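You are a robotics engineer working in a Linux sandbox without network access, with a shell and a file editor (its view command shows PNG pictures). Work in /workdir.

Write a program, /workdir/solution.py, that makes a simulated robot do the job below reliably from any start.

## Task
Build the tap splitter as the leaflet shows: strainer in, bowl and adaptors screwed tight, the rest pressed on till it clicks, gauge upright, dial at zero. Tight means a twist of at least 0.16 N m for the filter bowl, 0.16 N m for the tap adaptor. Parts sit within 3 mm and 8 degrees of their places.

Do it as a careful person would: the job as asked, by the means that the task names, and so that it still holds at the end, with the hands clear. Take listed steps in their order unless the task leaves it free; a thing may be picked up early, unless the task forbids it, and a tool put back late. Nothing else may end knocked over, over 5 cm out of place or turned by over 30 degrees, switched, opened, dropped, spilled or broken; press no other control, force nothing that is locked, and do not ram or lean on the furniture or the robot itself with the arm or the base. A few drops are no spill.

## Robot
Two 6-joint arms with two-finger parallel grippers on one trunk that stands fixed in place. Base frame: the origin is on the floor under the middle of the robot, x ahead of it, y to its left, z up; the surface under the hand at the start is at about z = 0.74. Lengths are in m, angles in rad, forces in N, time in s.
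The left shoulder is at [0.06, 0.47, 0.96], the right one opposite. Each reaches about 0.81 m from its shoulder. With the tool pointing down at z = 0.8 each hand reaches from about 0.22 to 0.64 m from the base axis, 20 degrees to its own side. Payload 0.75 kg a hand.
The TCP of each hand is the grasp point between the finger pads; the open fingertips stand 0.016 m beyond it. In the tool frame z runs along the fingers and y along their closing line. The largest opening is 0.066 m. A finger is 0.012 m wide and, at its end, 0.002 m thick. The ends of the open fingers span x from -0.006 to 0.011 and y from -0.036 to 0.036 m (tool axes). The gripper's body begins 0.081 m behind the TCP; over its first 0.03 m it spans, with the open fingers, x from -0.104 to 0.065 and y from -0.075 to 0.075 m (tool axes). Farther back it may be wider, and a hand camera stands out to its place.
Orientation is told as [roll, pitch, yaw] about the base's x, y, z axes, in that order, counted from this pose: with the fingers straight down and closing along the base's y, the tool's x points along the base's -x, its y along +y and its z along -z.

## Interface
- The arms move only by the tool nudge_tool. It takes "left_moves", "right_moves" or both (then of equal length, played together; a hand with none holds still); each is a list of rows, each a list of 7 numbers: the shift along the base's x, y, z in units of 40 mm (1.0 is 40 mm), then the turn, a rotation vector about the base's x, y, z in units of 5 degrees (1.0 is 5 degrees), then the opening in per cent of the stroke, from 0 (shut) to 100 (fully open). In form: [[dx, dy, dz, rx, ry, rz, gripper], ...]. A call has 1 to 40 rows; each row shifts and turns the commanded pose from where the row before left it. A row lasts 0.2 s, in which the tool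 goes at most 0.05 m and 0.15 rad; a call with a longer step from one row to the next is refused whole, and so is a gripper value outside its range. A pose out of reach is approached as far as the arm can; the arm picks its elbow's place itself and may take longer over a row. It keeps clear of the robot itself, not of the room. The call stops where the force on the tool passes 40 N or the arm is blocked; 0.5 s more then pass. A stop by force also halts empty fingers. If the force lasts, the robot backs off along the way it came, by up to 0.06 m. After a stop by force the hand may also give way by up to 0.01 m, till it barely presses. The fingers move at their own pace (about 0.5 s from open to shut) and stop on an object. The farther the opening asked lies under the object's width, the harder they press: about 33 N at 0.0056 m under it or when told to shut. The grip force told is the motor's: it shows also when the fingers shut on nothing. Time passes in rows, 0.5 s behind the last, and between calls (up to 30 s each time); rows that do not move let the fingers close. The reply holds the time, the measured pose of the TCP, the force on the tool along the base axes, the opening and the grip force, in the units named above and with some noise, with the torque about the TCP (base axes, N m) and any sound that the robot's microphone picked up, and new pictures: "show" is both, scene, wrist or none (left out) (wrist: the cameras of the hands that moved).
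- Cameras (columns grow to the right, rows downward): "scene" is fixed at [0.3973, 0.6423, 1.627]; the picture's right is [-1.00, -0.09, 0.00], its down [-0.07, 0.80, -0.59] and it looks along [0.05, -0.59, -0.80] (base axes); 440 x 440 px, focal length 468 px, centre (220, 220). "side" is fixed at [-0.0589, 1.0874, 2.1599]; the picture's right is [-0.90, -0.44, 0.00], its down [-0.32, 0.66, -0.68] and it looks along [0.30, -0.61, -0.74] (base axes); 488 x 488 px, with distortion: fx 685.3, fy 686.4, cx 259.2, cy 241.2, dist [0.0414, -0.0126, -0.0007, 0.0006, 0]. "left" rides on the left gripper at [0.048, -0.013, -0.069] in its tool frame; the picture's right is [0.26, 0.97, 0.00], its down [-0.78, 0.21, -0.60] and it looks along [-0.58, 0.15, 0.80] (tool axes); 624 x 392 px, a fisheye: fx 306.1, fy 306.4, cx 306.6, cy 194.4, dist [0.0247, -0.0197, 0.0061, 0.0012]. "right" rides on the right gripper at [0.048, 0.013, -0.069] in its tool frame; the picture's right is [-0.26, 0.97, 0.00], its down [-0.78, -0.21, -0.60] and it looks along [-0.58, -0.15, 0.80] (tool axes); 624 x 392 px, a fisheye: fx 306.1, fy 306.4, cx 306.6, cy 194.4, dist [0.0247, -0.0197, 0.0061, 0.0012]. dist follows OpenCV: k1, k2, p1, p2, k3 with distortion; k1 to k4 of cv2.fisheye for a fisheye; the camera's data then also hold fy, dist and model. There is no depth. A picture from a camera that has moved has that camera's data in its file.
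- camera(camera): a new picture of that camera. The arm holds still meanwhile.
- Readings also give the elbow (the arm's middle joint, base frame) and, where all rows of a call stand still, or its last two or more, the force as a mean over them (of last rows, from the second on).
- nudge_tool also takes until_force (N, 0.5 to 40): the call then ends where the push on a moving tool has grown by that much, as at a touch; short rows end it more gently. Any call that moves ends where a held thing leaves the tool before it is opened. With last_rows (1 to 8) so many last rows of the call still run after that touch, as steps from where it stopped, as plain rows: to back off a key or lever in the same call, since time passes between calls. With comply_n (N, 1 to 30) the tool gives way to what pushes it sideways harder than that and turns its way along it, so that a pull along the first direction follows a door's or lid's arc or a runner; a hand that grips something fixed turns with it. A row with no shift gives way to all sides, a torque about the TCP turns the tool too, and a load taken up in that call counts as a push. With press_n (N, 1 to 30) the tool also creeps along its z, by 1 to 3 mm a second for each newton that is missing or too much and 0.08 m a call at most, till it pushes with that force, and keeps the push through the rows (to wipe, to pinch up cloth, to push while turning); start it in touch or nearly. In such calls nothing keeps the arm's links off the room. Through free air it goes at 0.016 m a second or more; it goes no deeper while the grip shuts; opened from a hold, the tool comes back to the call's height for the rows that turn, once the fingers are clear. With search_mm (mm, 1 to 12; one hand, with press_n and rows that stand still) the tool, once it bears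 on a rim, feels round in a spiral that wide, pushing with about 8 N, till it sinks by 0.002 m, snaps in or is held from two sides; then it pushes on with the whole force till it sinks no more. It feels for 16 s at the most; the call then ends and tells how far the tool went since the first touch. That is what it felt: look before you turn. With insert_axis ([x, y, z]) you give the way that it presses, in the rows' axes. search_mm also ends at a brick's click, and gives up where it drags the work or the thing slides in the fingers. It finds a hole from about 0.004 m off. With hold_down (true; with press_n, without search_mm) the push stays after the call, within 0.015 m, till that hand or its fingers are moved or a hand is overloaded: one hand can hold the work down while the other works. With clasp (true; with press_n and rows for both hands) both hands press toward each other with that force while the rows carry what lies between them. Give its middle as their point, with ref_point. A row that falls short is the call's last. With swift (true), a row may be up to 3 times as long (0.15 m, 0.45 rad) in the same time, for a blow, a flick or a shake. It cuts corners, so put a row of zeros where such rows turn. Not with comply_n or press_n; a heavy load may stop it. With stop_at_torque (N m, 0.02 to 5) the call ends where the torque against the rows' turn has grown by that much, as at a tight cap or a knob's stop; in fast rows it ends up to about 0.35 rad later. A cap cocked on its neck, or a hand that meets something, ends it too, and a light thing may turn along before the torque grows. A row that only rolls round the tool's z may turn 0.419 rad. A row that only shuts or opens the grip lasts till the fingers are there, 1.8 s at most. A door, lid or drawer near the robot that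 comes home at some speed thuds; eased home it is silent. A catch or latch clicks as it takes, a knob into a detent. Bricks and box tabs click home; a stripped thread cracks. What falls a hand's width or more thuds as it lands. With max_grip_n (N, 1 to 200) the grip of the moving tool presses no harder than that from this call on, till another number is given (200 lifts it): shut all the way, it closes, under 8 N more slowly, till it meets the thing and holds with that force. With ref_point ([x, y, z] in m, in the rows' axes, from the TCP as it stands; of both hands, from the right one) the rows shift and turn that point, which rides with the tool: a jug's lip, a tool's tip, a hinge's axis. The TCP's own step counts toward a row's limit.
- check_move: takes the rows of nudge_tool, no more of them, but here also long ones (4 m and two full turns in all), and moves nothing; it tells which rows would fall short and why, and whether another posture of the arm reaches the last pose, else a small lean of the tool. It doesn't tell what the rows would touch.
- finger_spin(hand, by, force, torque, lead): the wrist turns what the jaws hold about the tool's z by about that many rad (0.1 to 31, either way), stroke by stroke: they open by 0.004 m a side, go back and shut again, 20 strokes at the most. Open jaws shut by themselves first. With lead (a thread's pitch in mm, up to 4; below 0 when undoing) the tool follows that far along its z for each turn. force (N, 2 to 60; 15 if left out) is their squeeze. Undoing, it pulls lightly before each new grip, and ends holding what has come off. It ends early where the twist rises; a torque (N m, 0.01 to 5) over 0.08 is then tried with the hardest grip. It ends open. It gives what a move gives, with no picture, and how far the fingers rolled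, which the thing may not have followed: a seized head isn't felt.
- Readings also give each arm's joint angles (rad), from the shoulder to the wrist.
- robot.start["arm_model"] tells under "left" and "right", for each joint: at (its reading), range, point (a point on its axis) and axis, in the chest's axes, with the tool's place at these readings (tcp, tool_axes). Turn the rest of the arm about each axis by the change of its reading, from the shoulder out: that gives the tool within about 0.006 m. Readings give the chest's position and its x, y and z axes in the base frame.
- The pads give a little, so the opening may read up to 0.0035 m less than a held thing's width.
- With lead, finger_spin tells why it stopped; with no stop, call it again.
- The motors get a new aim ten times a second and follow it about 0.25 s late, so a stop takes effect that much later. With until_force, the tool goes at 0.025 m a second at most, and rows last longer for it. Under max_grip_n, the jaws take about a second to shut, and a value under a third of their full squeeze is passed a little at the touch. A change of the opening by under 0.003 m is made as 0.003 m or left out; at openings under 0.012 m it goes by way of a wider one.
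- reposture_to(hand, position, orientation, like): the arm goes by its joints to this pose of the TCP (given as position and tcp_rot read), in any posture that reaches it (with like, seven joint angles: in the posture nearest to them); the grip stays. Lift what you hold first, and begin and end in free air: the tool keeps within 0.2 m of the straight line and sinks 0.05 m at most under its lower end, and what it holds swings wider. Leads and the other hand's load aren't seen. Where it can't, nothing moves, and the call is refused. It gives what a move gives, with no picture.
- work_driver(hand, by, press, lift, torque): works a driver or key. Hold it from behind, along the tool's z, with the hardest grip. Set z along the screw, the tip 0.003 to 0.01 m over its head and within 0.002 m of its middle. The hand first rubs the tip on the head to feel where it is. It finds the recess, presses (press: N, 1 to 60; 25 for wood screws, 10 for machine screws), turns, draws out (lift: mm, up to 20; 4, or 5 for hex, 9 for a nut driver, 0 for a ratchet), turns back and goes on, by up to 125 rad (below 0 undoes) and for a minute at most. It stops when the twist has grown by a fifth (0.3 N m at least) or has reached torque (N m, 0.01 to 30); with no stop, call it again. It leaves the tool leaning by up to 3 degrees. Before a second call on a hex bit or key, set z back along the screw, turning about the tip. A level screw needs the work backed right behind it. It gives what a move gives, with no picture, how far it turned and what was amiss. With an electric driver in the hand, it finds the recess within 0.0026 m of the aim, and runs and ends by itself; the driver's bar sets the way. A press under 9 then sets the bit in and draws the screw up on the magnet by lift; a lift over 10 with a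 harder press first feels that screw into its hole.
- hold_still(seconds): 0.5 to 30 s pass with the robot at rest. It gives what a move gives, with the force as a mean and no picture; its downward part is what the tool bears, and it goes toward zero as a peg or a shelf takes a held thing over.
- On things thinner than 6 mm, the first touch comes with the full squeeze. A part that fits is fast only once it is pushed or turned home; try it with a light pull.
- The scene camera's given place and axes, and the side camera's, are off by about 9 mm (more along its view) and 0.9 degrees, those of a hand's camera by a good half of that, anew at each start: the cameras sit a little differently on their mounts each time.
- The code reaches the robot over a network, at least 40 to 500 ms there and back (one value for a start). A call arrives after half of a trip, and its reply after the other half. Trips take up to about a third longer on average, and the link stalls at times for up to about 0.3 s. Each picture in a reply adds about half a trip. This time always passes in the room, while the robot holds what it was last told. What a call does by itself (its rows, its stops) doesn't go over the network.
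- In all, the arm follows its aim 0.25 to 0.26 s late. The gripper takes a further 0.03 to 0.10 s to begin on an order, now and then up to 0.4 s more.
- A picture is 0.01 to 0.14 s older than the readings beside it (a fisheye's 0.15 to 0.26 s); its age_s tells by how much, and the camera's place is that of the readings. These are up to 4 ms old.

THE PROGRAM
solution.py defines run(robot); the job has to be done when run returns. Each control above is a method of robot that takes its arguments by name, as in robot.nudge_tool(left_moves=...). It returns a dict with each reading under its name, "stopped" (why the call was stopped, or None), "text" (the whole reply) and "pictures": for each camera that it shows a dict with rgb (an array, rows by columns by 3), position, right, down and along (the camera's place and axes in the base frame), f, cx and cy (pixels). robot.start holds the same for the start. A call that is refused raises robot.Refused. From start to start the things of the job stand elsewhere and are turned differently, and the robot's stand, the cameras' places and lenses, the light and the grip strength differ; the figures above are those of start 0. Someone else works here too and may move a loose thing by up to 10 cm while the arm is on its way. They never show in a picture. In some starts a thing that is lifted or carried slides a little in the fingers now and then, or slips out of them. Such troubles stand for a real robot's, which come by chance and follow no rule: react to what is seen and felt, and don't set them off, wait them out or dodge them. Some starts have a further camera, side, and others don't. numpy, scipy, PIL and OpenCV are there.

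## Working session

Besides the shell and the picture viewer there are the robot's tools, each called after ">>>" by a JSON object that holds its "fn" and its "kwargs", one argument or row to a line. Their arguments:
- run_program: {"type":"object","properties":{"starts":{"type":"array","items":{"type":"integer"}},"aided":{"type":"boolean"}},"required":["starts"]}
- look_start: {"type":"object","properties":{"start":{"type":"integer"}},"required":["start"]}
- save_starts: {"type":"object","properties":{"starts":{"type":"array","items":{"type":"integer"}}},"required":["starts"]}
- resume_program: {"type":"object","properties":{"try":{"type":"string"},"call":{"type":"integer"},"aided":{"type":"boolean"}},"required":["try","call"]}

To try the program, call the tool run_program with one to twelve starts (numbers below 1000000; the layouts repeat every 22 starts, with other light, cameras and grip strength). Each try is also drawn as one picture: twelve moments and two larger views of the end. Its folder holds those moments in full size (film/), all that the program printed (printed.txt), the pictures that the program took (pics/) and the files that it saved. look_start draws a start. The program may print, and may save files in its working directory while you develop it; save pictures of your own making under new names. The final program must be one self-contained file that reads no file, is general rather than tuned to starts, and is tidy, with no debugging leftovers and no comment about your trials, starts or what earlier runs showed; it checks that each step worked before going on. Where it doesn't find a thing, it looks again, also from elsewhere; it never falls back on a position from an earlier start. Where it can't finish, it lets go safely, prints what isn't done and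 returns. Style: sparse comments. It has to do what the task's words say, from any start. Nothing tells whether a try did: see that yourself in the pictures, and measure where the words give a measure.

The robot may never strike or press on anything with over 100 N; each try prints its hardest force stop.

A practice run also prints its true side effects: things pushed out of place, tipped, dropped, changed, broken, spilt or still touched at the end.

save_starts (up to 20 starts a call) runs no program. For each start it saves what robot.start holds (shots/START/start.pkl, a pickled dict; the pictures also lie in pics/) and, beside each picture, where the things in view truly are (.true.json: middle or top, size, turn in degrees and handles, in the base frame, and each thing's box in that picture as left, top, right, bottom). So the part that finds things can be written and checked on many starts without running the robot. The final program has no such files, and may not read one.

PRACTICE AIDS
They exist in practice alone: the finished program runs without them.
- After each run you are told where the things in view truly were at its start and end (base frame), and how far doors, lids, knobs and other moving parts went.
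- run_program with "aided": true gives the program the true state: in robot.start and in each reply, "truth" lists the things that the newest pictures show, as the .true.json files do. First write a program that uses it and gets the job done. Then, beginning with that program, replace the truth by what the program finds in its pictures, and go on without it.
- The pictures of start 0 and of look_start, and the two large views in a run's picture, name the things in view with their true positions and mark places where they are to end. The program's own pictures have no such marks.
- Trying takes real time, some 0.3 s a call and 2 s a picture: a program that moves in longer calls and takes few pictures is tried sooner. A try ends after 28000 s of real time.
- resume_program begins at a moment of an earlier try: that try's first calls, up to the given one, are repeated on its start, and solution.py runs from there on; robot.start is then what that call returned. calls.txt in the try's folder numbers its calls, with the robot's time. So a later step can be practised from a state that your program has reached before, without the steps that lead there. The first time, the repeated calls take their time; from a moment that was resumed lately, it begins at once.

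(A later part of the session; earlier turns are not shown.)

```bash
cd /workdir; cat src/i_work.py; cat dev/xlib.py dev/x8.py dev/logged.py dev/mk.sh
```

```text
# ---------------------------------------------------------------- handling

Step = collections.namedtuple('Step', 'kind seat depth')
# Kind, place on the board, and the heights (mm) of its foot when home and when it first touches.
STEPS = [Step(kind, pose(np.r_[place, low] * MM), (high - low) * MM) for kind, place, low, high in (
    [('strainer', FILTER, 50, 61), ('bowl', FILTER, 51, 60)] + [('adaptor', o, 49.5, 61) for o in OUTLETS]
    + [('handle', v, 47.3, 57) for v in VALVES] + [('gauge', POST, 55, 66.3), ('dial', TIMER, 52.2, 63.7)]
    + [(kind, o, 65.8, 89.7) for kind, o in zip(('connector', 'sprinkler', 'nozzle'), OUTLETS)])]
IN_HAND = [0.004, 0.001, 0.004, 0.03, 0.15, 0.06]


def f6(v): return (v * [1e3, 1e3, 1e3, 57.3, 57.3, 57.3]).round(1)  # dbg
def state(arm): return '%s %s %s' % (arm.reply[arm.hand + '_contact_force'], arm.reply[arm.hand + '_ft_torque'], arm.opening)  # dbg
class Builder(Bench):
    def __init__(self, robot):
        super().__init__(robot)
        self.leaflet, self.parts, self.active = None, [], None

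    def scene(self, *left_out):
        return [(BOARD, self.board), (LEAFLET, self.leaflet)] + [(p.shape, p.pose) for p in self.parts if p not in left_out]

    def take_stock(self):
        pictures = self.survey()
        views, scene = [pictures[i] for i in (0, 4, 7, 11)], [GROUND, (BOARD, self.board)]
        backdrops = [p.backdrop(scene) for p in views]
        at = scan(LEAFLET, [pose((0.68, self.board[1, 3], TABLE), rot(Z * a * DEG)) for a in range(-120, -59, 10)], views, backdrops, 0.15, 21, 50)[0]
        at = scan(LEAFLET, [moved(at, np.r_[0, 0, 0, Z * a * DEG]) for a in range(-6, 7, 3)], views, backdrops, 0.02, 9, 60)[0]
        self.leaflet = fit(LEAFLET, at, views, scene, [0.03, 0.03, 1e-4, 1e-4, 1e-4, 0.1], (12, 6, 3))[0]
        self.parts = search([kind for kind, n in COUNTS.items() for _ in range(n)], pictures, [GROUND] + self.scene())

    def way(self, arm, tool, part=None, grasp=None):
        """The route to a tool pose, once the other arm is out of the way."""
        if self.active not in (arm, None):
            self.active.follow(route(self.active, mirrored(PARKED, self.active), self.scene()))
        self.active, arm.trim = arm, np.zeros(6)
        return route(arm, arm.solve(tool), self.scene(part), part and (part.shape, grasp))

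    def go(self, arm, tool, part=None, grasp=None):
        way = self.way(arm, tool, part, grasp)
        return arm.follow(way + way[-1:])

    def glide(self, arm, goal, pace=0.3, **options):
        way = straight(arm, arm.tool(arm.planned), goal)
        return arm.follow(way + way[-1:], pace, **options)

    def clasp(self, arm, opening, **options):
        arm.grip = float(np.clip(100 * opening / STROKE, 0, 100))
        return arm.follow([arm.planned] * 2, **options)

    def relocate(self, part, picture):
        """Fits a lying part anew. Tells whether it is still there."""
        scene = [GROUND] + self.scene(part)
        seen = refit(part.kind, part.pose, [picture], [picture.backdrop(scene)], scene, (10, 5, 3, 2))
        print('  relocate', part.kind, f6(between(part.pose, seen.pose)), round(seen.score, 2))  # dbg
        if seen.score > 0.15:
            part.pose = seen.pose
        return seen.score > 0.15

    def in_hand(self, part, grasp, picture):
        """The part's pose in the tool's axes, as the picture shows it."""
        scene = [GROUND] + self.scene(part)
        centre = pose(apply(inv(grasp), PAD))
        spread = [0.001, 0.001, 0.0007, 0.01, 0.01, 0.01] if part.kind == 'bowl' else IN_HAND
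        at, _, met = fit(part.shape, picture.tool @ grasp, [picture], scene, spread, (16, 8, 4, 2, 2), picture.tool[:3, :3])
        score = judge(part.shape, at, [picture], [picture.backdrop(scene)]) * met ** 0.5
        seen = inv(picture.tool) @ at
        print('  in hand', part.kind, f6(between(grasp @ centre, seen @ centre)), round(met, 2), round(score, 2))  # dbg
        return seen if score > 0.15 else None

    def pick(self, part, move):
        arm = move.arm
        arm.grip = min(100, 100 * (move.width + SLACK) / STROKE)
        self.go(arm, withdrawn(part.pose @ move.grasp))
        if not self.relocate(part, self.shoot(arm)):
            return None
        tool = part.pose @ move.grasp
        near = withdrawn(tool, 0.03)
        arm.settle(near, unit(tool[:3, 3] - near[:3, 3]), 1.5 * MM)
        self.glide(arm, tool)
        self.clasp(arm, 0, max_grip_n=12 if part.kind == 'strainer' else 200)
        grasp = inv(arm.tool()) @ part.pose
        print('  grip', f6(between(tool, arm.tool())), arm.opening, move.width, arm.reply[arm.hand + '_grip_force'])  # dbg
        self.glide(arm, shifted(tool, Z * APPROACH), 0.5)
        return self.in_hand(part, grasp, self.shoot(arm))

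    def set_down(self, part, move, grasp):
        """Puts the held part on the table as the move says, and lets go."""
        arm = move.arm
        tool = shifted(move.tool, Z * (TABLE - apply(move.tool @ grasp, part.shape.corners)[:, 2].min()))
        way = self.way(arm, shifted(tool, Z * APPROACH), part, grasp)
        arm.settle(shifted(tool, Z * 0.015), route=way, tolerance=2.5 * MM)
        self.glide(arm, shifted(tool, -Z * 0.002), 0.15)
        at = arm.tool() @ grasp
        print('  set down', f6(between(tool, arm.tool())), round(angle(at[:3, 2], move.place[:3, 2]) / DEG, 1))  # dbg
        part.pose = pose(at[:3, 3], rot(swing(at[:3, 2], move.place[:3, 2])) @ at[:3, :3])
        part.pose[2, 3] = move.place[2, 3]
        self.clasp(arm, move.width + SLACK)
        self.glide(arm, withdrawn(tool), 0.4)
        return self.relocate(part, self.shoot(arm))

    def hover(self, part, move, grasp, step):
        """Brings the held part over its seat and looks. Gives the seat and the part's pose in the tool's axes."""
        arm = move.arm
        self.go(arm, shifted(move.tool, Z * (step.depth + 0.025)), part, grasp)
        picture = self.shoot(arm)
        grasp = self.in_hand(part, grasp, picture)
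        if grasp is None:
            return None, None
        scene = [GROUND, (part.shape, picture.tool @ grasp)] + self.scene(part)[1:]
        board, _, met = fit(BOARD, self.board, [picture], scene, [0.002] * 3 + [0.005] * 3, (6, 3, 2))
        print('  board', f6(between(self.board @ step.seat, board @ step.seat)), round(met, 2))  # dbg
        at, seat = move.tool @ grasp, board @ step.seat
        turn = heading((inv(seat) @ at)[:2, 0] + (inv(seat) @ at)[1::-1, 1] * [1, -1])
        period = KEYED.get(part.kind, 1e-6)
        return pose(seat[:3, 3], self.board[:3, :3]) @ spin(2, np.round(turn / period) * period), grasp

    def bear_down(self, arm, tool, force):
        """Pushes down the line through this tool pose. Gives the height that is left."""
        height = arm.tool()[2, 3] - tool[2, 3]
        arm.push(arm.solve(shifted(tool, Z * height)), -Z * force)
        print('   push', force, f6(between(tool, arm.tool())), state(arm))  # dbg
        return arm.tool()[2, 3] - tool[2, 3]

    def stroke_plan(self, arm, part, seat):
        """The grasp and the angles of the longest clockwise stroke that the arm can make with the part on its seat."""
        height, width = GRIPS[part.kind][0]
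        turns, best = -np.arange(0, 720, 7.5) * DEG, (0, None, None)
        for lean in np.arange(-45, 46, 5) * DEG:
            grasp = pose(Z * height * MM) @ spin(1, lean) @ pose(r=DOWN) @ pose(-PAD)
            q = arm.solve(seat @ spin(2, turns) @ grasp)
            good = (leeway(q) > 0.04) & (q[:, 2] > 0.75) & np.r_[True, abs(np.diff(q[:, 5])) < 1]
            if good.any():
                good[good] = clearance(arm, q[good], min(width * MM + SLACK, STROKE), self.scene(part)) > 0.004
            for run in ndimage.find_objects(ndimage.label(good)[0]):
                best = max(best, (len(turns[run]) * (1 - abs(lean)), grasp, turns[run]), key=lambda b: b[0])
        return best[1:]

    def twist(self, arm, part, grasp, turns):
        """Turns the held part about its axis, following its thread. Gives the angle that it went."""
        start, pitch = arm.tool(), SCREWED[part.kind] / (2 * np.pi)
        way = [arm.solve(part.pose @ pose(Z * pitch * (a - turns[0])) @ spin(2, a) @ grasp) for a in turns]
        before = arm.joints
        arm.follow(way[1:], force=-Z * 3, stop_at_torque=0.25)
        went = turns[0] - turns[np.argmin(norm(np.array(way) - arm.joints, axis=1))]
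        print('   twist', round(went / DEG), f6(between(start, arm.tool()))[:3], state(arm))  # dbg
        part.pose = part.pose @ pose(-Z * pitch * went)
        return went

    def screw(self, arm, part, grasp, step):
        turns = -np.arange(0, 150, 7.5) * DEG
        q = arm.solve(part.pose @ spin(2, turns) @ inv(grasp))
        good = (leeway(q) > 0.01) & (clearance(arm, q, arm.opening + SLACK, self.scene(part)) > 0.002)
        total = self.twist(arm, part, inv(grasp), turns[np.cumprod(good) > 0])
        grasp, turns = self.stroke_plan(arm, part, part.pose)
        print('  strokes', round(angle(grasp[:3, 2], -Z) / DEG), round(np.ptp(turns) / DEG))  # dbg
        for stroke in range(30):
            self.clasp(arm, GRIPS[part.kind][0][1] * MM + SLACK)
            start = part.pose @ spin(2, turns[0]) @ grasp
            if stroke == 0:
                self.glide(arm, withdrawn(arm.tool()), 0.5)
                self.go(arm, withdrawn(start))
                way = straight(arm, withdrawn(start), start)
            else:
                way = [arm.solve(part.pose @ spin(2, a) @ grasp) for a in turns[::-1] if a > turns[0] - went]
            arm.settle(start, route=way, tolerance=2 * MM)
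            self.clasp(arm, 0)
            went = self.twist(arm, part, grasp, turns)
            total += went
            if arm.reply['stopped']:
                print('  total', total / DEG, true(self, arm, part.kind, part.middle))  # dbg
                if went < 0.6:
                    return True


def true(b, arm, name, near=None):
    r = b.robot.camera(camera=arm.hand)
    t = [t for t in r.get('truth', []) if name in t['name'] and (near is None or norm(np.array(t['centre'][:2]) - near[:2]) < .04)]
    return [(x['centre'], x['yaw'], x['tilt']) for x in t]
def bring(b, step):
    part = min([p for p in b.parts if p.kind == step.kind and not getattr(p, 'mounted', 0)], key=lambda p: norm(p.middle[:2] - [.4, 0]))
    for _ in range(5):
        cost, moves = plan(b.arms, part, b.board @ step.seat, b.scene(part)); move = moves[0]
        print(part.kind, move.arm.hand, len(moves), round(angle((part.pose @ move.grasp)[:3, 2], -Z) / DEG), round(angle(move.tool[:3, 2], -Z) / DEG), round(apply(move.grasp, PAD)[2] * 1e3))
        grasp = b.pick(part, move)
        if move.final: break
        b.set_down(part, move, grasp)
    seat, grasp = b.hover(part, move, grasp, step)
    checkpoint(b, (part, move, grasp, seat, step))
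    return part, move, grasp, seat, step
def finish(b, part, move, grasp, seat, step):
    arm, tool = move.arm, seat @ inv(grasp)
    arm.settle(shifted(tool, Z * (step.depth + .005)))
    b.glide(arm, shifted(tool, Z * (step.depth - .003)), .15)
    print('   touch', f6(between(tool, arm.tool())), state(arm))
    if part.kind in SCREWED:
        h = b.bear_down(arm, tool, 8)
        print(true(b, arm, part.kind, seat[:3, 3]))
        part.pose = shifted(seat, Z * step.depth)
        b.screw(arm, part, grasp, step)
    else:
        arm.clicks = 0
        for f in (5, 10, 10) if part.kind == 'strainer' else (5, 10, 10, 15, 15, 20, 20, 25, 25, 30, 30):
            b.bear_down(arm, tool, f)
            if arm.clicks: break
    b.bear_down(arm, arm.tool(), 0)
    b.clasp(arm, arm.opening + SLACK)
    part.pose, part.mounted = seat, True
    b.glide(arm, withdrawn(arm.tool()), .4)
    print(true(b, arm, part.kind, seat[:3, 3]))
    checkpoint(b)
def run(robot):
    b, _ = restore('023_start0', 211)
    arm = b.arms[0]
    for kind in ('adaptor', 'bowl'):
        part = [p for p in b.parts if p.kind == kind and getattr(p, 'mounted', 0)][0]
        grasp, turns = b.stroke_plan(arm, part, part.pose)
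        start = part.pose @ spin(2, turns[0]) @ grasp
        arm.grip = 90
        b.go(arm, withdrawn(start))
        for k in range(6):
            arm.settle(start, route=straight(arm, withdrawn(start), start) if k == 0 else [arm.solve(part.pose @ spin(2, a) @ grasp) for a in turns[::-1]], tolerance=2 * MM)
            b.clasp(arm, 0)
            tight = 0
            for a in turns[1:] if kind == 'adaptor' or k > 1 else turns[3::4]:
                arm.follow([arm.solve(part.pose @ spin(2, a) @ grasp)], force=-Z * 3)
                t = arm.reply['left_ft_torque']
                print(round((turns[0] - a) / DEG), t[2], round(float(t @ arm.tool()[:3, 2]), 2), round(between(part.pose @ spin(2, a) @ grasp, arm.tool())[5] / DEG, 1), true(b, arm, kind, part.middle) if t[2] > .3 and tight % 3 == 0 else '', end=' | ')
                tight += t[2] > .3
                if tight > 12: break
            print()
            b.bear_down(arm, arm.tool(), 0)
            b.clasp(arm, .058)
            if tight > 8: break
        b.glide(arm, withdrawn(arm.tool()))


import pickle, time, traceback, os, copy
np.set_printoptions(precision=2, suppress=True, linewidth=200)
class Logged:
    def __init__(self, robot):
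        self.robot, self.start, self.Refused, self.log, self.base = robot, robot.start, robot.Refused, [], 0
    def __getattr__(self, name):
        def call(**kw):
            r = getattr(self.robot, name)(**kw)
            keep = dict(r)
            if r.get('pictures'):
                keep['pictures'] = {k: {a: b for a, b in v.items() if a != 'rgb'} for k, v in r['pictures'].items()}
            self.log.append((name, kw, keep))
            extra = [l for l in r['text'].split('\n') if 'heard' in l or 'sound' in l.lower() or 'click' in l]
            if r.get('stopped') or extra: print('   [%d]' % (self.base + len(self.log)), r.get('stopped'), extra)
            return r
        return call
    def dump(self):
        pickle.dump((self.start, self.log), open('log.pkl', 'wb'))
import io
class _P(pickle.Pickler):
    def persistent_id(self, o):
        if isinstance(o, Logged): return 'robot'
        if isinstance(o, type) and globals().get(o.__name__) is o and o.__name__[0].isupper() and o.__name__ != 'Rotation': return 'c:' + o.__name__
        if isinstance(o, Shape):
            for k, v in list(SHAPES.items()) + [('BOARD', BOARD), ('LEAFLET', LEAFLET)]:
                if v is o: return 's:' + k
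class _U(pickle.Unpickler):
    def persistent_load(self, k):
        return LOG if k == 'robot' else globals()[k[2:]] if k[0] == 'c' or k[2:].isupper() else SHAPES[k[2:]]
def checkpoint(b, extra=None):
    n = LOG.base + len(LOG.log)
    with open('state%d.pkl' % n, 'wb') as f: _P(f).dump((b, extra))
    print('checkpoint', n)
def restore(run, n):
    LOG.base = n
    return _U(open('/workdir/runs/%s/state%d.pkl' % (run, n), 'rb')).load()
_main = run
def run(robot):
    global LOG
    LOG = Logged(robot)
    try:
        _main(LOG)
    finally:
        LOG.dump()
        print('cpu', round(time.process_time()))
#!/bin/bash
cd /workdir; cat src/*.py "$@" dev/logged.py > solution.py; python3 -m py_compile solution.py
```

```bash
cd /workdir; cat src/b_shape.py src/c_models.py
```

```text
# ---------------------------------------------------------------- solid models (mm in, m out)

(NOTHING, TOP, GREEN, BRASS, BLACK, SLATE, GREY, WHITE, RED, ORANGE, BLUE, LIME, YELLOW, GLASS, MESH, FINGER, PAPER,
 PRINT) = range(18)


class Shape:
    """A union of cone frusta and convex prisms, with the lines on it that can show as edges."""

    def __init__(self, spacing=1.5):
        self.spacing = spacing
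        self.cones, self.prisms, self.lines = [], [], []

    def count(self, length):
        return int(length / self.spacing + 0.37) + 1

    def line(self, a, b):
        a, b = np.array(a, float), np.array(b, float)
        n = self.count(norm(b - a))
        self.lines.append(np.c_[(a + np.outer((np.arange(n) + 0.5) / n, b - a)) * MM, np.tile(unit(b - a), (n, 1))])

    def lathe(self, profile, at=(0, 0, 0), axis=Z, edges=True):
        """Rows of (height, radius[, colour from here on])."""
        at, frame = np.array(at, float), rot(swing(Z, axis)) if axis[2] > -0.99 else np.diag([1.0, -1, -1])
        colour, slope = None, None
        for a, b in zip(profile, list(profile[1:]) + [None]):
            before, colour = (colour, slope), a[2] if len(a) > 2 else colour
            slope = np.arctan2(b[1] - a[1], b[0] - a[0]) if b else None
            if b and b[0] - a[0] > 0.01:
                self.cones.append([*(at + a[0] * axis) * MM, *axis, (b[0] - a[0]) * MM, a[1] * MM, b[1] * MM, colour, edges])
            if edges and (slope is None or before[0] != colour or abs(slope - before[1]) > 25 * DEG):
                turn = np.linspace(0, 2 * np.pi, max(8, self.count(2 * np.pi * a[1])), endpoint=False)
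                ring = np.c_[np.cos(turn), np.sin(turn), 0 * turn] @ frame.T
                self.lines.append(np.c_[(at + a[0] * axis + a[1] * ring) * MM, np.cross(axis, ring)])
        return self

    def disc(self, radius, colour, at, axis=Z):
        return self.lathe([(0, radius, colour), (0.05, radius)], at, axis)

    def prism(self, foot, head, colour, edges=True):
        foot, head = np.array(foot, float), np.array(head, float)
        middle, planes = np.r_[foot, head].mean(0), []
        sides = np.stack([foot, np.roll(foot, -1, 0), np.roll(head, -1, 0), head], 1)
        for face in [foot, head, *sides]:
            centre = face.mean(0)
            normal = unit(np.cross(face - centre, np.roll(face, -1, 0) - centre).sum(0))
            normal *= np.sign(normal @ (centre - middle))
            planes.append([*normal, normal @ centre * MM])
        self.prisms.append((planes + planes[:1] * (10 - len(planes)), np.r_[foot, head] * MM, colour))
        for a, b, c, d in sides if edges else []:
            self.line(d, c)
            if norm(d - a) > 1:
                self.line(a, b)
                self.line(a, d)
        return self

    def slab(self, outline, low, high, colour):
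        return self.prism([(x, y, low) for x, y in outline], [(x, y, high) for x, y in outline], colour)

    def box(self, x, y, half_x, half_y, low, high, colour, corner=0):
        quarter = [(half_x, half_y - corner), (half_x - corner, half_y)] if corner else [(half_x, half_y)]
        half = quarter + [(-a, b) for a, b in quarter[::-1]]
        return self.slab([(x + s * a, y + s * b) for s in (1, -1) for a, b in half], low, high, colour)

    def done(self):
        cones = self.cones = np.array(self.cones).reshape(-1, 11)
        self.lines = np.concatenate(self.lines) if self.lines else np.zeros((0, 6))
        self.planes = np.array([p[0] for p in self.prisms]).reshape(-1, 10, 4)
        self.colours = np.array(list(cones[:, 9]) + [p[2] for p in self.prisms], int)
        self.centres = np.array(list(cones[:, :3] + cones[:, 3:6] * cones[:, 6:7] / 2)
                                + [p[1].mean(0) for p in self.prisms])
        self.radii = np.r_[np.hypot(cones[:, 6] / 2, cones[:, 7:9].max(1)),
                           [norm(p[1] - p[1].mean(0), axis=1).max() for p in self.prisms]]
        turn = np.linspace(0, 2 * np.pi, 24, endpoint=False)
        rings = [c[:3] + c[3:6] * h + r * np.c_[np.cos(turn), np.sin(turn), 0 * turn] @ rot(swing(Z, c[3:6])).T
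                 for c in cones for h, r in ((0, c[7]), (c[6], c[8]))]
        self.corners = np.concatenate(rings + [p[1] for p in self.prisms])
        self.middle = (self.corners.min(0) + self.corners.max(0)) / 2
        self.radius = norm(self.corners - self.middle, axis=1).max()
        counts = [self.count(h / MM) if h > 0.9 * MM else 0 for h in cones[:, 6] * cones[:, 10]]
        self.limbs = np.array([(i, (k + 0.5) / n, side) for i, n in enumerate(counts)
                               for k in range(n) for side in (-1, 1)]).reshape(-1, 3)
        return self

    def outline(self, eye):
        """Points and tangents of the fixed lines and of the cones' limbs as seen from eye."""
        c = self.cones[self.limbs[:, 0].astype(int)]
        axis, slope, along = c[:, 3:6], (c[:, 8] - c[:, 7]) / c[:, 6], self.limbs[:, 1] * c[:, 6]
        height = ((eye - c[:, :3]) * axis).sum(1)
        out = eye - c[:, :3] - height[:, None] * axis
        cos = np.clip((c[:, 7] + slope * height) / (norm(out, axis=1) + 1e-9), -1, 1)
        radial = cos[:, None] * unit(out) + (self.limbs[:, 2] * np.sqrt(1 - cos ** 2))[:, None] * np.cross(axis, unit(out))
        points = c[:, :3] + along[:, None] * axis + (c[:, 7] + slope * along)[:, None] * radial
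        points[abs(cos) == 1] = eye
        return np.r_[self.lines[:, :3], points], np.r_[self.lines[:, 3:], unit(axis + slope[:, None] * radial)]

    def cast(self, eye, rays):
        """Distance and colour of the first hit of each ray."""
        near = np.flatnonzero(((self.middle - eye) ** 2).sum() - (rays @ (self.middle - eye)) ** 2 < self.radius ** 2)
        offset = self.centres - eye
        ray, solid = np.nonzero((offset ** 2).sum(1) - (rays[near] @ offset.T) ** 2 < self.radii ** 2)
        ray = near[ray]
        hits, round_ = np.full(len(ray), np.inf), solid < len(self.cones)
        with np.errstate(divide='ignore', invalid='ignore'):
            c, d = self.cones[solid[round_]], rays[ray[round_]]
            e, slope = eye - c[:, :3], (c[:, 8] - c[:, 7]) / c[:, 6]
            ez, dz = (e * c[:, 3:6]).sum(1), (d * c[:, 3:6]).sum(1) + 1e-12
            near, far = np.sort([-ez / dz, (c[:, 6] - ez) / dz], 0)
            r = c[:, 7] + slope * ez
            qa, qb = 1 - dz ** 2 * (1 + slope ** 2), (e * d).sum(1) - ez * dz - r * slope * dz
            qc = (e * e).sum(1) - ez ** 2 - r ** 2
            wall = (-qb - np.sqrt(qb ** 2 - qa * qc)) / qa
            hits[round_] = np.where((qa * near + 2 * qb) * near + qc <= 0, near,
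                                    np.where((wall >= near) & (wall <= far), wall, np.inf))
            planes = self.planes[solid[~round_] - len(self.cones)]
            facing = np.einsum('nfk,nk->nf', planes[..., :3], rays[ray[~round_]]) + 1e-12
            t = (planes[..., 3] - planes[..., :3] @ eye) / facing
            near, far = np.where(facing < 0, t, -np.inf).max(1), np.where(facing > 0, t, np.inf).min(1)
            hits[~round_] = np.where(near <= far, near, np.inf)
        order = np.flatnonzero((hits > 0) & (hits < np.inf))
        order = order[np.argsort(-hits[order])]
        depth, colour = np.full(len(rays), np.inf), np.zeros(len(rays), int)
        depth[ray[order]], colour[ray[order]] = hits[order], self.colours[solid[order]]
        return depth, colour

    def distance(self, points, within):
        """Distance of each point from the surface (below 0 inside), but no more than within."""
        near = np.flatnonzero(norm(points - self.middle, axis=1) < self.radius + within)
        offset = (points[near] ** 2).sum(1)[:, None] - 2 * points[near] @ self.centres.T + (self.centres ** 2).sum(1)
        point, solid = np.nonzero(offset < (self.radii + within) ** 2)
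        point, round_, gaps = near[point], solid < len(self.cones), np.zeros(len(point))
        c = self.cones[solid[round_]]
        e = points[point[round_]] - c[:, :3]
        along = (e * c[:, 3:6]).sum(1)
        out = norm(e - along[:, None] * c[:, 3:6], axis=1) - c[:, 7] - (c[:, 8] - c[:, 7]) * np.clip(along / c[:, 6], 0, 1)
        along = abs(along - c[:, 6] / 2) - c[:, 6] / 2
        gaps[round_] = np.where((out > 0) & (along > 0), np.hypot(out, along), np.maximum(out, along))
        planes = self.planes[solid[~round_] - len(self.cones)]
        gaps[~round_] = (np.einsum('nfk,nk->nf', planes[..., :3], points[point[~round_]]) - planes[..., 3]).max(1)
        result = np.full(len(points), float(within))
        np.minimum.at(result, point, gaps)
        return result


def cast(scene, eye, rays):
    """Distance, colour and index of what each ray meets in a list of (shape, pose)."""
    depth, colour, index = np.full(len(rays), np.inf), np.zeros(len(rays), int), np.full(len(rays), -1)
    for i, (shape, at) in enumerate(scene):
        d, c = shape.cast(apply(inv(at), eye), rays @ at[:3, :3])
        nearer = d < depth
        depth[nearer], colour[nearer], index[nearer] = d[nearer], c[nearer], i
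    return depth, colour, index



def board_shape():
    s = Shape(2.5).box(0, 0, 199.5, 89.4, 0, 13.8, GREEN)
    for x, y in itertools.product((-190, 190), (-80, 80)):
        s.lathe([(13.8, 3.7, GREY), (15.9, 3.7)], (x, y, 0))
    s.lathe([(-179.2, 12, BRASS), (165.9, 12)], (0, 45.5, 32), X)
    nut = [(45.5 + 17 * np.cos(k * np.pi / 3), 32 + 17 * np.sin(k * np.pi / 3)) for k in range(6)]
    for a, b in ((-197.3, -179.2), (165.9, 183.9)):
        s.prism([(a, y, z) for y, z in nut], [(b, y, z) for y, z in nut], BRASS)
    s.lathe([(13.8, 21.9, BLACK), (50.8, 21.9), (50.8, 18), (60.9, 16.7)], (*FILTER, 0)).disc(10.2, BLACK, (*FILTER, 60.9))
    s.box(*TIMER, 35.6, 35.5, 13.8, 52.2, SLATE, 2).box(*TIMER, 4.37, 2.18, 52.2, 63.7, WHITE)
    for valve, outlet in zip(VALVES, OUTLETS):
        s.lathe([(outlet[1], 9.3, BRASS), (45.5, 9.3)], (valve[0], 0, 32.1), Y)
        s.lathe([(13.8, 12.7, BRASS), (40.8, 13.1), (47.3, 10.1)], (*valve, 0)).box(*valve, 4.26, 2.36, 47.3, 56.8, BRASS)
        s.lathe([(13.8, 14.85, BRASS), (49.4, 14.85), (49.4, 13), (61.2, 12.1)], (*outlet, 0))
        s.disc(8.8, BRASS, (*outlet, 61.2))
    return s.lathe([(32, 9.9, BRASS), (55, 9.9), (55, 5.65), (66.3, 5.65)], (*POST, 0)).done()


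def leaflet_shape():
    def face(u, v, proud=0.0):
        return u, v * 0.485 - 0.875 * proud, v * 0.875 + 0.485 * proud

    side = [(0, 0), face(0, 297)[1:], (150, 260), (190, 0)]
    s = Shape(6).prism([(-210, y, z) for y, z in side], [(210, y, z) for y, z in side], PAPER)
    sketch = np.array([(-58, 37), (-40, 64), (58, 44), (42, 14)])
    for outline, colour in ([([(73, 19), (195, 19), (195, 74), (73, 74)], GREEN), (sketch, GREEN), (sketch + (-131, 181), GREEN)]
                            + [(sketch * 0.9 + (134 * i, 3 + 84 * j), PRINT) for i, j in ((-1, 0), (-1, 1), (0, 1), (1, 1))]):
        s.prism([face(u, v) for u, v in outline], [face(u, v, 0.3) for u, v in outline], colour)
    return s.done()


def handle_shape():
    s = Shape(1).lathe([(0, 8.8, RED), (14.4, 8.8), (17, 7.4)])
    wing = [(6, 5), (21.8, 5.5), (21.8, 18), (20, 20), (14, 19.3), (6, 14.5)]
    for k in (-1, 1):
        s.prism([(k * x, -2.9, z) for x, z in wing], [(k * x, 2.9, z) for x, z in wing], RED)
    return s.done()


def gauge_shape():
    s = Shape(1).lathe([(0, 11, BRASS), (15, 11), (15, 22.26, BLACK), (30, 22.26)]).disc(20.2, WHITE, (0, 0, 30))
    for k in range(11):
        out, side = level((225 - 27 * k) * DEG)[:2], level((135 - 27 * k) * DEG)[:2]
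        s.slab([out * r + side * w for r, w in ((14.5, -0.5), (18.5, -0.5), (18.5, 0.5), (14.5, 0.5))], 30, 30.1, MESH)
    out, side = level(225 * DEG)[:2], level(135 * DEG)[:2]
    return s.slab([out + side * 1.3, out * 15.6, out - side * 1.3], 30, 30.2, RED).disc(1.8, BLACK, (0, 0, 30.2)).done()


def socket(profile, mouth):
    return Shape(1).lathe(profile).disc(mouth, BLACK, (0, 0, 0), -Z).done()


def finger_sections(opening, side):
    """Cross-sections of one finger: at its tip, where its straight edges end, and at its root."""
    return [[(x, side * (opening / 2 / MM + y), z) for x, y in ((near, inner), (far, inner), (far, outer), (near, outer))]
            for z, near, far, inner, outer in ((15, 8.62, -1.51, 0, 1.23), (-30, 18.22, -17.5, 4.45, 19.75),
                                               (-75, 26, -33, 8, 30))]


def finger_shape(opening):
    s = Shape(1.5)
    for side in (-1, 1):
        tip, waist, root = finger_sections(opening, side)
        s.prism(tip, waist, FINGER, False).prism(waist, root, FINGER, False)
        s.lathe([(5, 12, FINGER), (28, 12)], (17, side * opening / 2 / MM, -51), side * Y, False)
        for k in range(4):
            s.line(tip[k], waist[k])
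            s.line(tip[k], tip[k - 1])
    return s.done()


FILTER, TIMER, POST = (-148.2, 45.5), (-68.1, 40.5), (115, 49.3)
VALVES, OUTLETS = [(x, -4.7) for x in (9.9, 79.9, 149.9)], [(x, -59.7) for x in (9.9, 79.9, 149.9)]
BOARD, LEAFLET = board_shape(), leaflet_shape()
TABLETOP = Shape().prism([(x, y, -30) for x, y in ((-2e3, -2e3), (2e3, -2e3), (2e3, 2e3), (-2e3, 2e3))],
                         [(x, y, 0) for x, y in ((-2e3, -2e3), (2e3, -2e3), (2e3, 2e3), (-2e3, 2e3))], TOP, False).done()
SHAPES = {
    'strainer': Shape(1).lathe([(0, 9.8, RED), (6, 9.8), (6, 9.5, MESH), (44.2, 9.5), (44.2, 9.8, RED), (50, 9.8)])
    .disc(6.85, BLACK, (0, 0, 50)).disc(6.85, BLACK, (0, 0, 0), -Z).done(),
    'bowl': socket([(0, 21.2, BLACK), (13.8, 21.2), (13.8, 19.7, GLASS), (55.5, 19.7)], 17.9),
    'adaptor': socket([(0, 16.45, GREY), (16.3, 16.45), (16.3, 7.9), (22.2, 7.9), (27.3, 6.4), (30.1, 7.75),
                       (33.3, 7.75, BLACK), (36.1, 7.75, GREY), (40.2, 6.6)], 13),
    'handle': handle_shape(),
    'dial': Shape(1).lathe([(0, 20.5, ORANGE), (17.7, 20.5)])
    .slab([(-6.35, -8.6), (6.35, -8.6), (0, 18.6)], 17.7, 17.8, WHITE).done(),
    'gauge': gauge_shape(),
    'connector': socket([(0, 14.6, LIME), (24.2, 14.6), (24.2, 11, BLACK), (29.5, 11), (29.5, 13.65), (43.3, 13.65),
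                         (47, 9.75), (47, 8.3, YELLOW), (71.5, 8.3)], 7.6),
    'sprinkler': socket([(0, 13.3, BLUE), (8, 14.8), (21.8, 15), (26, 12.3), (34, 12.3), (42.9, 23.1), (49, 23.1)], 7.7),
    'nozzle': socket([(0, 14.3, ORANGE), (22.4, 14.8), (24.9, 11, BLACK), (31.7, 11), (31.7, 12.8, ORANGE), (47.5, 12.5),
                      (73.9, 5.9)], 7.8),
}


def box_points(low, high, spacing=13):
    axes = [np.linspace(a, b, int((b - a) / spacing) + 2) for a, b in zip(low, high)]
    points = np.array(list(itertools.product(*axes)))
    return points[((points == low) | (points == high)).any(1)] * MM


# The right gripper's rail, its plate, the camera, the housing opposite and the wrist; the left one mirrors it.
BODY = np.concatenate([box_points((-23, -76, -98), (23, 76, -70), 16), box_points((-37, -40, -98), (32, 40, -85), 24),
                       box_points((40, -1, -90), (63, 27, -69)), box_points((-105, -23, -135), (-82, 23, -96)),
                       box_points((-70, -23, -135), (-35, 23, -108), 18), box_points((-38, -38, -240), (38, 38, -150), 39)])


def finger_points(opening):
    points = []
    for side in (-1, 1):
        tip, waist, root = (np.r_[s, (s + np.roll(s, 1, 0)) / 2] for s in np.array(finger_sections(opening, side)))
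        points += [tip + k * (waist - tip) for k in (0, 0.1, 0.22, 0.36, 0.5, 0.66, 0.82)]
        points += [waist + k * (root - waist) for k in (0, 0.2, 0.45)]
        points += [[(x, side * (opening / 2 / MM + y), z) for x, z in ((25, -42), (29, -51), (20, -62), (-20, -62))
                    for y in (7, 17, 29)]]
    return np.concatenate(points) * MM
```

```bash
cd /workdir; cat src/e_vision.py src/f_bench.py src/g_parts.py
```

```text
# ---------------------------------------------------------------- pictures

# Per colour: mean and spread of red-green, green-blue and log brightness, in hundredths, relative to the table top.
TINTS = np.array([
    (0, 0, 0, 1e-3, 1e-3, 1e-3), (0, 0, -8, 1.3, 1.5, 28), (-16, 6, -75, 4, 3, 35), (5, 17, -75, 6, 3.5, 45),
    (-2, -4, -125, 2.5, 2.5, 32), (-3, -6, -72, 2, 2, 32), (-2, -5, -65, 1.6, 1.8, 26), (-2, -4, 13, 1.6, 1.8, 20),
    (27, -1, -70, 6, 3, 25), (20, 12, -48, 3.5, 3.5, 25), (-9, -23, -60, 3, 4, 28), (-23, 12, -68, 4.5, 3, 24),
    (2, 24, -40, 2.5, 3.5, 24), (-5, -7, -25, 1.8, 2, 20), (-1, -2, -50, 1.8, 2, 25), (-1, -3, -135, 3, 3, 32),
    (-2, -4, -5, 1.6, 1.8, 22), (-10, 2, -50, 6, 4, 30)], np.float32) / 100
STRAY = 0.04


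def tint(rgb):
    total = rgb.sum(-1) + 0.15
    return np.stack([(rgb[..., 0] - rgb[..., 1]) / total, (rgb[..., 1] - rgb[..., 2]) / total,
                     np.log(np.maximum(total, 0.1) / 3.15)], -1)


def likeness(tints, colours):
    model = TINTS[colours]
    return np.exp(-0.5 * (((tints - model[..., :3]) / model[..., 3:]) ** 2).sum(-1))


class Picture:
    """What a hand's fisheye camera saw, with colours relative to the table top's."""

    def __init__(self, shot, arm):
        self.arm, self.joints, self.fingers = arm, arm.joints, finger_shape(arm.opening)
        self.focal, self.centre = np.array([shot['f'], shot['fy']]), np.array([shot['cx'], shot['cy']])
        self.angles = np.linspace(0, 1.3, 400)
        self.radii = self.angles * np.polyval([*shot['dist'][::-1], 1], self.angles ** 2)
        rgb = cv2.GaussianBlur(shot['rgb'].astype(np.float32), (0, 0), 0.6)
        self.size, some = np.array(rgb.shape[1::-1]), rgb[::3, ::3].reshape(-1, 3)
        if arm.table_colour is None:
            arm.table_colour = np.median(some[some.sum(1) > np.percentile(some.sum(1), 65)], 0)
        for _ in range(3):
            plain = likeness(tint(some / arm.table_colour), TOP) > 0.4
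            if plain.mean() > 0.1:
                arm.table_colour = np.median(some[plain], 0)
        self.rgb = rgb / arm.table_colour
        self.tints = tint(self.rgb)
        self.refresh()

    def refresh(self):
        self.tool = self.arm.tool(self.joints)
        self.pose = self.tool @ self.arm.mount
        self.eye = self.pose[:3, 3]

    def project(self, points):
        """Pixels of points, and which of them lie in the picture."""
        p = (points - self.eye) @ self.pose[:3, :3]
        out = np.hypot(p[..., 0], p[..., 1]) + 1e-12
        off = np.arctan2(out, p[..., 2])
        pixels = p[..., :2] * (np.interp(off, self.angles, self.radii) / out)[..., None] * self.focal + self.centre
        return pixels, (off < 1.07) & ((pixels > 3) & (pixels < self.size - 4)).all(-1)

    def rays(self, pixels):
        p = (pixels - self.centre) / self.focal
        off = np.interp(norm(p, axis=-1), self.radii, self.angles)
        return np.concatenate([unit(p) * np.sin(off)[..., None], np.cos(off)[..., None]], -1) @ self.pose[:3, :3].T

    def edges(self, shape, at, scene, reach):
        """For each visible edge point of the shape: how it moves with the pose, and where edges lie across it."""
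        points, tangents = shape.outline(apply(inv(at), self.eye))
        points, tangents = apply(at, points), tangents @ at[:3, :3].T
        pixels, inside = self.project(points)
        distance = norm(points - self.eye, axis=1)
        inside &= (distance > 0.02) & (norm(np.cross(tangents, points - self.eye), axis=1) > 0.25 * distance)
        scene = [(shape, at), *scene] + ([] if shape is self.fingers else [(self.fingers, self.tool)])
        inside[inside] = cast(scene, self.eye, unit(points[inside] - self.eye))[0] > distance[inside] - 0.6 * MM
        points, pixels = points[inside], pixels[inside]
        along = unit(self.project(points + 1e-4 * tangents[inside])[0] - pixels)
        across = along[:, ::-1] * [1, -1]
        depth, colours, owners = cast(scene, self.eye, self.rays(np.r_[pixels - 1.5 * across, pixels + 1.5 * across]))
        hidden = (owners > 0) & (depth < np.tile(distance[inside], 2) - 3 * MM)
        keep = ~hidden.reshape(2, -1).any(0) & (owners == 0).reshape(2, -1).any(0)
        if not keep.any():
            return np.zeros((0, 6)), *np.zeros((2, 0, 4 * reach + 1)), np.zeros(0, bool)
        points, pixels, along, across = points[keep], pixels[keep], along[keep], across[keep]
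        first, second = colours.reshape(2, -1)[:, keep, None]
        offsets = np.arange(-reach - 2, reach + 2.1, 0.5)
        line = pixels[:, None] + offsets[:, None] * across[:, None]
        profile = sum(cv2.remap(self.rgb, (line + k * along[:, None]).astype(np.float32), None, cv2.INTER_CUBIC,
                                borderMode=cv2.BORDER_REPLICATE) for k in (-1, 0, 1)) / 3
        slope = norm(profile[:, 4:-2] - profile[:, 2:-4], axis=2)
        before, here, after = slope[:, :-2], slope[:, 1:-1], slope[:, 2:]
        peak = (here > before) & (here >= after)
        places = offsets[4:-4] + np.where(peak, (before - after) / np.minimum(before - 2 * here + after, -1e-6) / 4, 0)
        a, b = likeness(tint(profile), first) + STRAY, likeness(tint(profile), second) + STRAY
        strong = (first != second)[:, 0]
        sides = np.where(strong[:, None], (a / (a + b))[:, :-8] * (b / (a + b))[:, 8:], 0.4 * (a[:, :-8] * a[:, 8:]) ** 0.25)
        weights = peak * here ** 3 / (here ** 2 + 0.07 ** 2) * sides
        weights *= (weights / (weights.max(1, keepdims=True) + 1e-9)) ** 0.5 / (here + 1e-9)
        gain = np.stack([((self.project(points + 1e-5 * e)[0] - pixels) * across).sum(1) / 1e-5 for e in np.eye(3)], 1)
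        return np.c_[gain, np.cross(points - at[:3, 3], gain)], places, weights, strong

    def backdrop(self, scene):
        """For every second pixel: how far the known scene is, and how well it explains the colour."""
        pixels = np.stack(np.meshgrid(*[np.arange(0, n, 2) for n in self.size]), -1)
        depth, colours, _ = cast([(self.fingers, self.tool), *scene], self.eye, self.rays(pixels).reshape(-1, 3))
        colours = colours.reshape(pixels.shape[:2])
        explained = np.maximum.reduce([likeness(self.tints[::2, ::2], np.roll(colours, k, (0, 1)))
                                       for k in ((0, 0), (0, 1), (0, -1), (1, 0), (-1, 0))])
        return ndimage.minimum_filter(depth.reshape(colours.shape), 3), explained

    def votes(self, points, colours, backdrop, slack=0.006):
        """How much the pixel of each point speaks for its colour (0 to 1), and whether it can be seen."""
        pixels, seen = self.project(points)
        u, v = np.moveaxis(np.where(seen[..., None], pixels + 0.5, 0).astype(int), -1, 0)
        like = likeness(self.tints[v, u], colours)
        seen &= norm(points - self.eye, axis=-1) < backdrop[0][v // 2, u // 2] + slack
        return like / (like + backdrop[1][v // 2, u // 2] + STRAY) * seen, seen

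    def evidence(self, shape, at, backdrop, shifts=np.zeros((1, 3)), grid=36):
        """For each shift of the shape: the area that speaks for it and the area in sight, in square metres."""
        middle = apply(at, shape.middle)
        side = unit(np.cross(middle - self.eye, [0.3, 0.9, 0.1]))
        steps = np.linspace(-1, 1, grid) * shape.radius
        rays = unit(middle - self.eye + steps[:, None, None] * side + steps[:, None] * np.cross(unit(middle - self.eye), side))
        depth, colours, _ = cast([(shape, at)], self.eye, rays.reshape(-1, 3))
        hit = depth < np.inf
        points = self.eye + rays.reshape(-1, 3)[hit] * depth[hit, None]
        votes, seen = self.votes(points + shifts[:, None], colours[hit], backdrop)
        return np.array([votes.sum(1), seen.sum(1)]) * (steps[1] - steps[0]) ** 2


def fit(shape, at, pictures, scene, spread, reaches=(8, 4, 2, 2), axes=np.eye(3), prior=None):
    """Moves a shape onto the pictures' edges. Gives its pose, the information on it and the share of edges met."""
    prior, frame = at if prior is None else prior, np.kron(np.eye(2), axes)
    stiffness = frame @ np.diag(1 / np.square(spread)) @ frame.T
    for reach in reaches:
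        gain, places, weights, strong = map(np.concatenate, zip(*[p.edges(shape, at, scene, reach) for p in pictures]))
        step, pull = np.zeros(6), stiffness @ between(at, prior)
        for sigma in np.geomspace(reach / 2, max(0.5, reach / 5), 6):
            near = weights * np.exp(-0.5 * ((places - (gain @ step)[:, None]) / sigma) ** 2)
            total = near.sum(1)
            met = total / (total + 0.06)
            weighted = gain.T * met * np.where(strong, 1, 0.4) / (4 * sigma ** 2)
            information = weighted @ gain
            step = np.linalg.solve(information + stiffness, pull + weighted @ ((near * places).sum(1) / (total + 1e-9)))
        at = moved(at, step)
    return at, information, met[strong].sum() / (strong.sum() + 10)


def scan(shape, poses, pictures, backdrops, span, count, grid=18):
    """The given poses, each shifted over the table to where the colours fit it best; the best first."""
    steps = np.linspace(-span, span, count)
    shifts = np.array([(x, y, 0) for x in steps for y in steps])
    found = []
    for at in poses:
        support, area = sum(p.evidence(shape, at, b, shifts, grid) for p, b in zip(pictures, backdrops))
        score = support - 0.4 * area
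        found.append((score.max(), shifted(at, shifts[score.argmax()])))
    return [at for _, at in sorted(found, key=lambda f: -f[0])]


# ---------------------------------------------------------------- what is where

# Tool places (x, y, z, yaw, pitch) of the left hand for a survey of its side; the right hand mirrors them.
SURVEY = [(0.61, 0.44, 1.04, -200, 40), (0.31, 0.21, 0.98, -10, 20), (0.46, 0.17, 0.94, -100, 20),
          (0.47, 0.16, 0.96, -140, -30), (0.48, 0.12, 0.99, -180, 40), (0.42, 0.55, 1.02, -100, 10),
          (0.4, 0.47, 0.98, -120, 40)]
PARKED = np.array([0.25, -0.3, 1.9, 0, 1.5, 0.6])
ERRORS = np.r_[[0.015] * 3, 0.01, 0.01, 0.001, [0.025] * 6, [0.006] * 3, [0.01] * 3]
GROUND = (TABLETOP, pose((0, 0, TABLE)))


def mirrored(q, arm):
    return q * [arm.side, 1, 1, arm.side, 1, arm.side]


class Bench:
    """The table with the board and the parts on it, as the hand cameras see it."""

    def __init__(self, robot):
        self.robot = robot
        self.arms = [Arm(robot, hand) for hand in ('left', 'right')]
        self.sightings, self.errors, self.board = [], np.zeros(39), None

    def shoot(self, arm):
        return Picture(self.robot.camera(camera=arm.hand)['pictures'][arm.hand], arm)

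    def sight(self, picture, at, information, of_board):
        """Notes where the camera is as seen from the board or from the fingers."""
        lever = np.eye(6)
        lever[:3, 3:] = np.cross(np.eye(3), at[:3, 3] - picture.eye).T
        frame = np.kron(np.eye(2), at[:3, :3])
        doubt = inv(frame.T @ lever.T @ information @ lever @ frame + np.eye(6))
        doubt += np.diag(np.repeat([3e-4, 1.5e-3] if of_board else [1.5e-4, 1.5e-3], 3) ** 2)
        self.sightings.append((picture.arm, of_board, picture.joints, inv(at) @ picture.pose, np.linalg.cholesky(inv(doubt)).T))

    def calibrate(self):
        """Finds the errors of the arms' stands, joints and cameras, and the board's place, from all sightings."""
        def misfit(x):
            self.board = pose((*x[36:38], TABLE), rot(Z * x[38]))
            rest = [x[:36] / np.tile(ERRORS, 2), (x[36:] - self.errors[36:]) * 0.01]
            for arm, errors in zip(self.arms, (x[:18], x[18:36])):
                arm.correct(errors)
                own = [s[1:] for s in self.sightings if s[0] is arm]
                if own:
                    of_board, joints, seen, weight = map(np.array, zip(*own))
                    camera = np.where(of_board[:, None, None], inv(self.board) @ arm.tool(joints), np.eye(4)) @ arm.mount
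                    miss = np.einsum('nij,nj->ni', weight, between(seen, camera))
                    rest.append((miss / (1 + (miss ** 2).sum(1, keepdims=True) / 100) ** 0.25).ravel())
            return np.concatenate(rest)
        self.errors = least_squares(misfit, self.errors, x_scale=0.01, xtol=1e-4, ftol=1e-4, max_nfev=12).x
        misfit(self.errors)

    def sight_fingers(self, picture):
        picture.refresh()
        at, information, met = fit(picture.fingers, picture.tool, [picture], [], [0.008] * 3 + [0.015] * 3, (40, 25, 12, 6, 3, 2))
        if met > 0.5:
            self.sight(picture, at, information, False)
            self.calibrate()

    def sight_board(self, picture, scene=(GROUND,), span=0.0):
        """Fits the board to the picture, after a search over the span, and calibrates with it if it fits well."""
        picture.refresh()
        at, reaches = self.board, (6, 3, 2)
        if span:
            backdrops, reaches = [picture.backdrop(scene)], (16, 10, 6, 3, 2)
            turns = range(-180, 180, 10) if span > 0.1 else (-6, -3, 0, 3, 6)
            at = scan(BOARD, [moved(at, np.r_[0, 0, 0, Z * a * DEG]) for a in turns], [picture], backdrops, span, 19, 30)[0]
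            at = scan(BOARD, [moved(at, np.r_[0, 0, 0, Z * a * DEG]) for a in range(-6, 7, 2)], [picture], backdrops, span / 8, 7, 40)[0]
        at, information, met = fit(BOARD, at, [picture], scene, [0.03] * 3 + [0.06] * 3, reaches)
        if met > 0.58:
            self.sight(picture, at, information, True)
            self.calibrate()
        return met > 0.58

    def park(self, arm):
        arm.follow([mirrored(PARKED, arm)])

    def survey(self):
        """Takes pictures of both sides of the table and calibrates the arms on the board."""
        self.errors[36] = 0.5
        for arm in self.arms:
            self.sight_fingers(Picture(self.robot.start['pictures'][arm.hand], arm))
            arm.begin(mirrored(PARKED, arm))
            arm.grip = 35
            arm.follow([arm.planned] * 4)
            self.sight_fingers(self.shoot(arm))
            arm.grip = 100
        pictures = []
        for arm in self.arms:
            for x, y, z, yaw, pitch in SURVEY:
                q = backward(inv(arm.shoulder) @ pose((x, y * arm.side, z), rot(Z * arm.side * yaw * DEG) @ rot(Y * pitch * DEG) @ DOWN))
                arm.follow([q, q, q])
                pictures.append(self.shoot(arm))
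            self.park(arm)
        waiting = pictures[1:] + pictures[:1]
        for span in (0.2, 0.06):
            for picture in list(waiting):
                known = sum(s[1] for s in self.sightings if s[0] is picture.arm)
                if self.sight_board(picture, span=span if not any(s[1] for s in self.sightings) else 0.06 if known < 4 else 0.02):
                    waiting.remove(picture)
        for picture in pictures:
            picture.refresh()
        return pictures


COUNTS = dict(strainer=1, bowl=1, adaptor=3, handle=3, dial=1, gauge=1, connector=1, sprinkler=1, nozzle=1)
# Telling colours of each kind, with their heights over the table.
SIGNS = dict(strainer=[(RED, 48), (RED, 10)], bowl=[(GLASS, 25)], adaptor=[(GREY, 16)], handle=[(RED, 12)],
             dial=[(ORANGE, 14)], gauge=[(WHITE, 30), (BRASS, 22)], connector=[(LIME, 16)], sprinkler=[(BLUE, 30)],
             nozzle=[(ORANGE, 18)])
KEYED = dict(handle=np.pi, dial=2 * np.pi, gauge=2 * np.pi)
ON_TABLE = [0.01, 0.01, 3e-4, 2e-3, 2e-3, 0.5]


def rests(kind):
    """The poses in which a part can lie on the table, with its middle over the origin."""
    shape, tilts = SHAPES[kind], np.arange(-1, 182) * DEG
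    heights = -((shape.corners - shape.middle) @ spin(0, tilts)[:, 2, :3].T).min(0)
    stable = [i for i in range(1, 182) if heights[i] <= heights[max(i - 15, 0):i + 16].min()]
    return [pose((0, 0, TABLE + heights[i])) @ spin(0, tilts[i]) @ pose(-shape.middle) for i in stable]


RESTS = {kind: rests(kind)[:2] if kind == 'strainer' else rests(kind) for kind in SHAPES}


class Part:
    def __init__(self, kind, at, score):
        self.kind, self.shape, self.pose, self.score, self.mounted = kind, SHAPES[kind], at, score, False

    @property
    def middle(self):
        return apply(self.pose, self.shape.middle)


def judge(shape, at, pictures, backdrops):
    """The share of the shape's visible area whose colours speak for it."""
    support, area = sum(p.evidence(shape, at, b) for p, b in zip(pictures, backdrops))[:, 0]
    return support / (area + 0.5 * shape.radius ** 2)


def needle_turned(at, pictures):
    """An upright gauge's pose, turned so that its needle lies where the pictures show red."""
    turns = np.arange(0, 360, 3) * DEG
    spokes = spin(2, turns + 225 * DEG)[:, None, :3, 0] * np.arange(4, 13)[:, None] * MM + Z * 30 * MM
    red = 0
    for picture in pictures:
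        pixels, seen = picture.project(apply(at, spokes))
        rgb = cv2.remap(picture.rgb, pixels.astype(np.float32), None, cv2.INTER_LINEAR)
        red = red + (np.clip(rgb[..., 0] - rgb[..., 1] + 0.04, 0, 0.2) * seen).sum(1)
    return at @ spin(2, turns[ndimage.gaussian_filter1d(red, 2, mode='wrap').argmax()])


def refit(kind, at, pictures, backdrops, scene, reaches):
    """A lying part fitted to the pictures, with its score."""
    shape = SHAPES[kind]
    at, _, met = fit(shape, at, pictures, scene, ON_TABLE, reaches)
    if kind == 'gauge' and at[2, 2] > 0.99:
        at, _, met = fit(shape, needle_turned(at, pictures), pictures, scene, ON_TABLE[:5] + [0.03], (2, 2))
    return Part(kind, at, judge(shape, at, pictures, backdrops) * met ** 0.5)


def examine(kind, spot, pictures, backdrops, scene):
    """The part of this kind that best explains what the pictures show at a spot of the table."""
    shape, poses = SHAPES[kind], []
    for rest in RESTS[kind]:
        period = KEYED.get(kind, 0) if abs(rest[2, 2]) > 0.99 else 2 * np.pi
        poses += [pose((*spot[:2], 0)) @ spin(2, a) @ rest for a in np.arange(0, period + 1e-3 * (not period), 22.5 * DEG)]
    return max((refit(kind, at, pictures, backdrops, scene, (5, 3, 2))
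                for at in scan(shape, poses, pictures, backdrops, 0.018, 10)[:3]), key=lambda p: p.score)


def search(wanted, pictures, scene):
    """Parts of the wanted kinds (a list, with repeats) that the pictures show and the scene lacks."""
    backdrops = [p.backdrop(scene) for p in pictures]
    grid = np.stack(np.meshgrid(np.arange(0.22, 0.86, 0.004), np.arange(-0.72, 0.72, 0.004), TABLE, indexing='ij'), -1)[:, :, 0]
    candidates = []
    for kind in sorted(set(wanted)):
        heat = 0
        for colour, height in SIGNS[kind]:
            votes, seen = map(np.array, zip(*[p.votes(grid + Z * height * MM, colour, b) for p, b in zip(pictures, backdrops)]))
            share = votes.sum(0) / (seen.sum(0) + 1)
            heat = np.maximum(heat, ndimage.gaussian_filter(share, 1.3) - ndimage.gaussian_filter(share, 8))
        peaks = np.argwhere((heat == ndimage.maximum_filter(heat, 11)) & (heat > 0.1))
        for i, j in sorted(peaks, key=lambda p: -heat[tuple(p)])[:wanted.count(kind) + (6 if kind == 'strainer' else 3)]:
            views = seen[:, max(i - 3, 0):i + 4, max(j - 3, 0):j + 4].mean((1, 2)) ** 2 / [norm(p.eye - grid[i, j]) for p in pictures]
            chosen = [k for k in np.argsort(-views)[:3] if views[k] > 0]
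            candidates.append(examine(kind, grid[i, j], [pictures[k] for k in chosen], [backdrops[k] for k in chosen], scene))
    found = []
    for part in sorted(candidates, key=lambda p: -p.score):
        if (part.score > 0.3 and sum(p.kind == part.kind for p in found) < wanted.count(part.kind)
                and all(norm(p.middle - part.middle) > 0.025 for p in found)):
            found.append(part)
    search.candidates = candidates  # dbg
    return found
```

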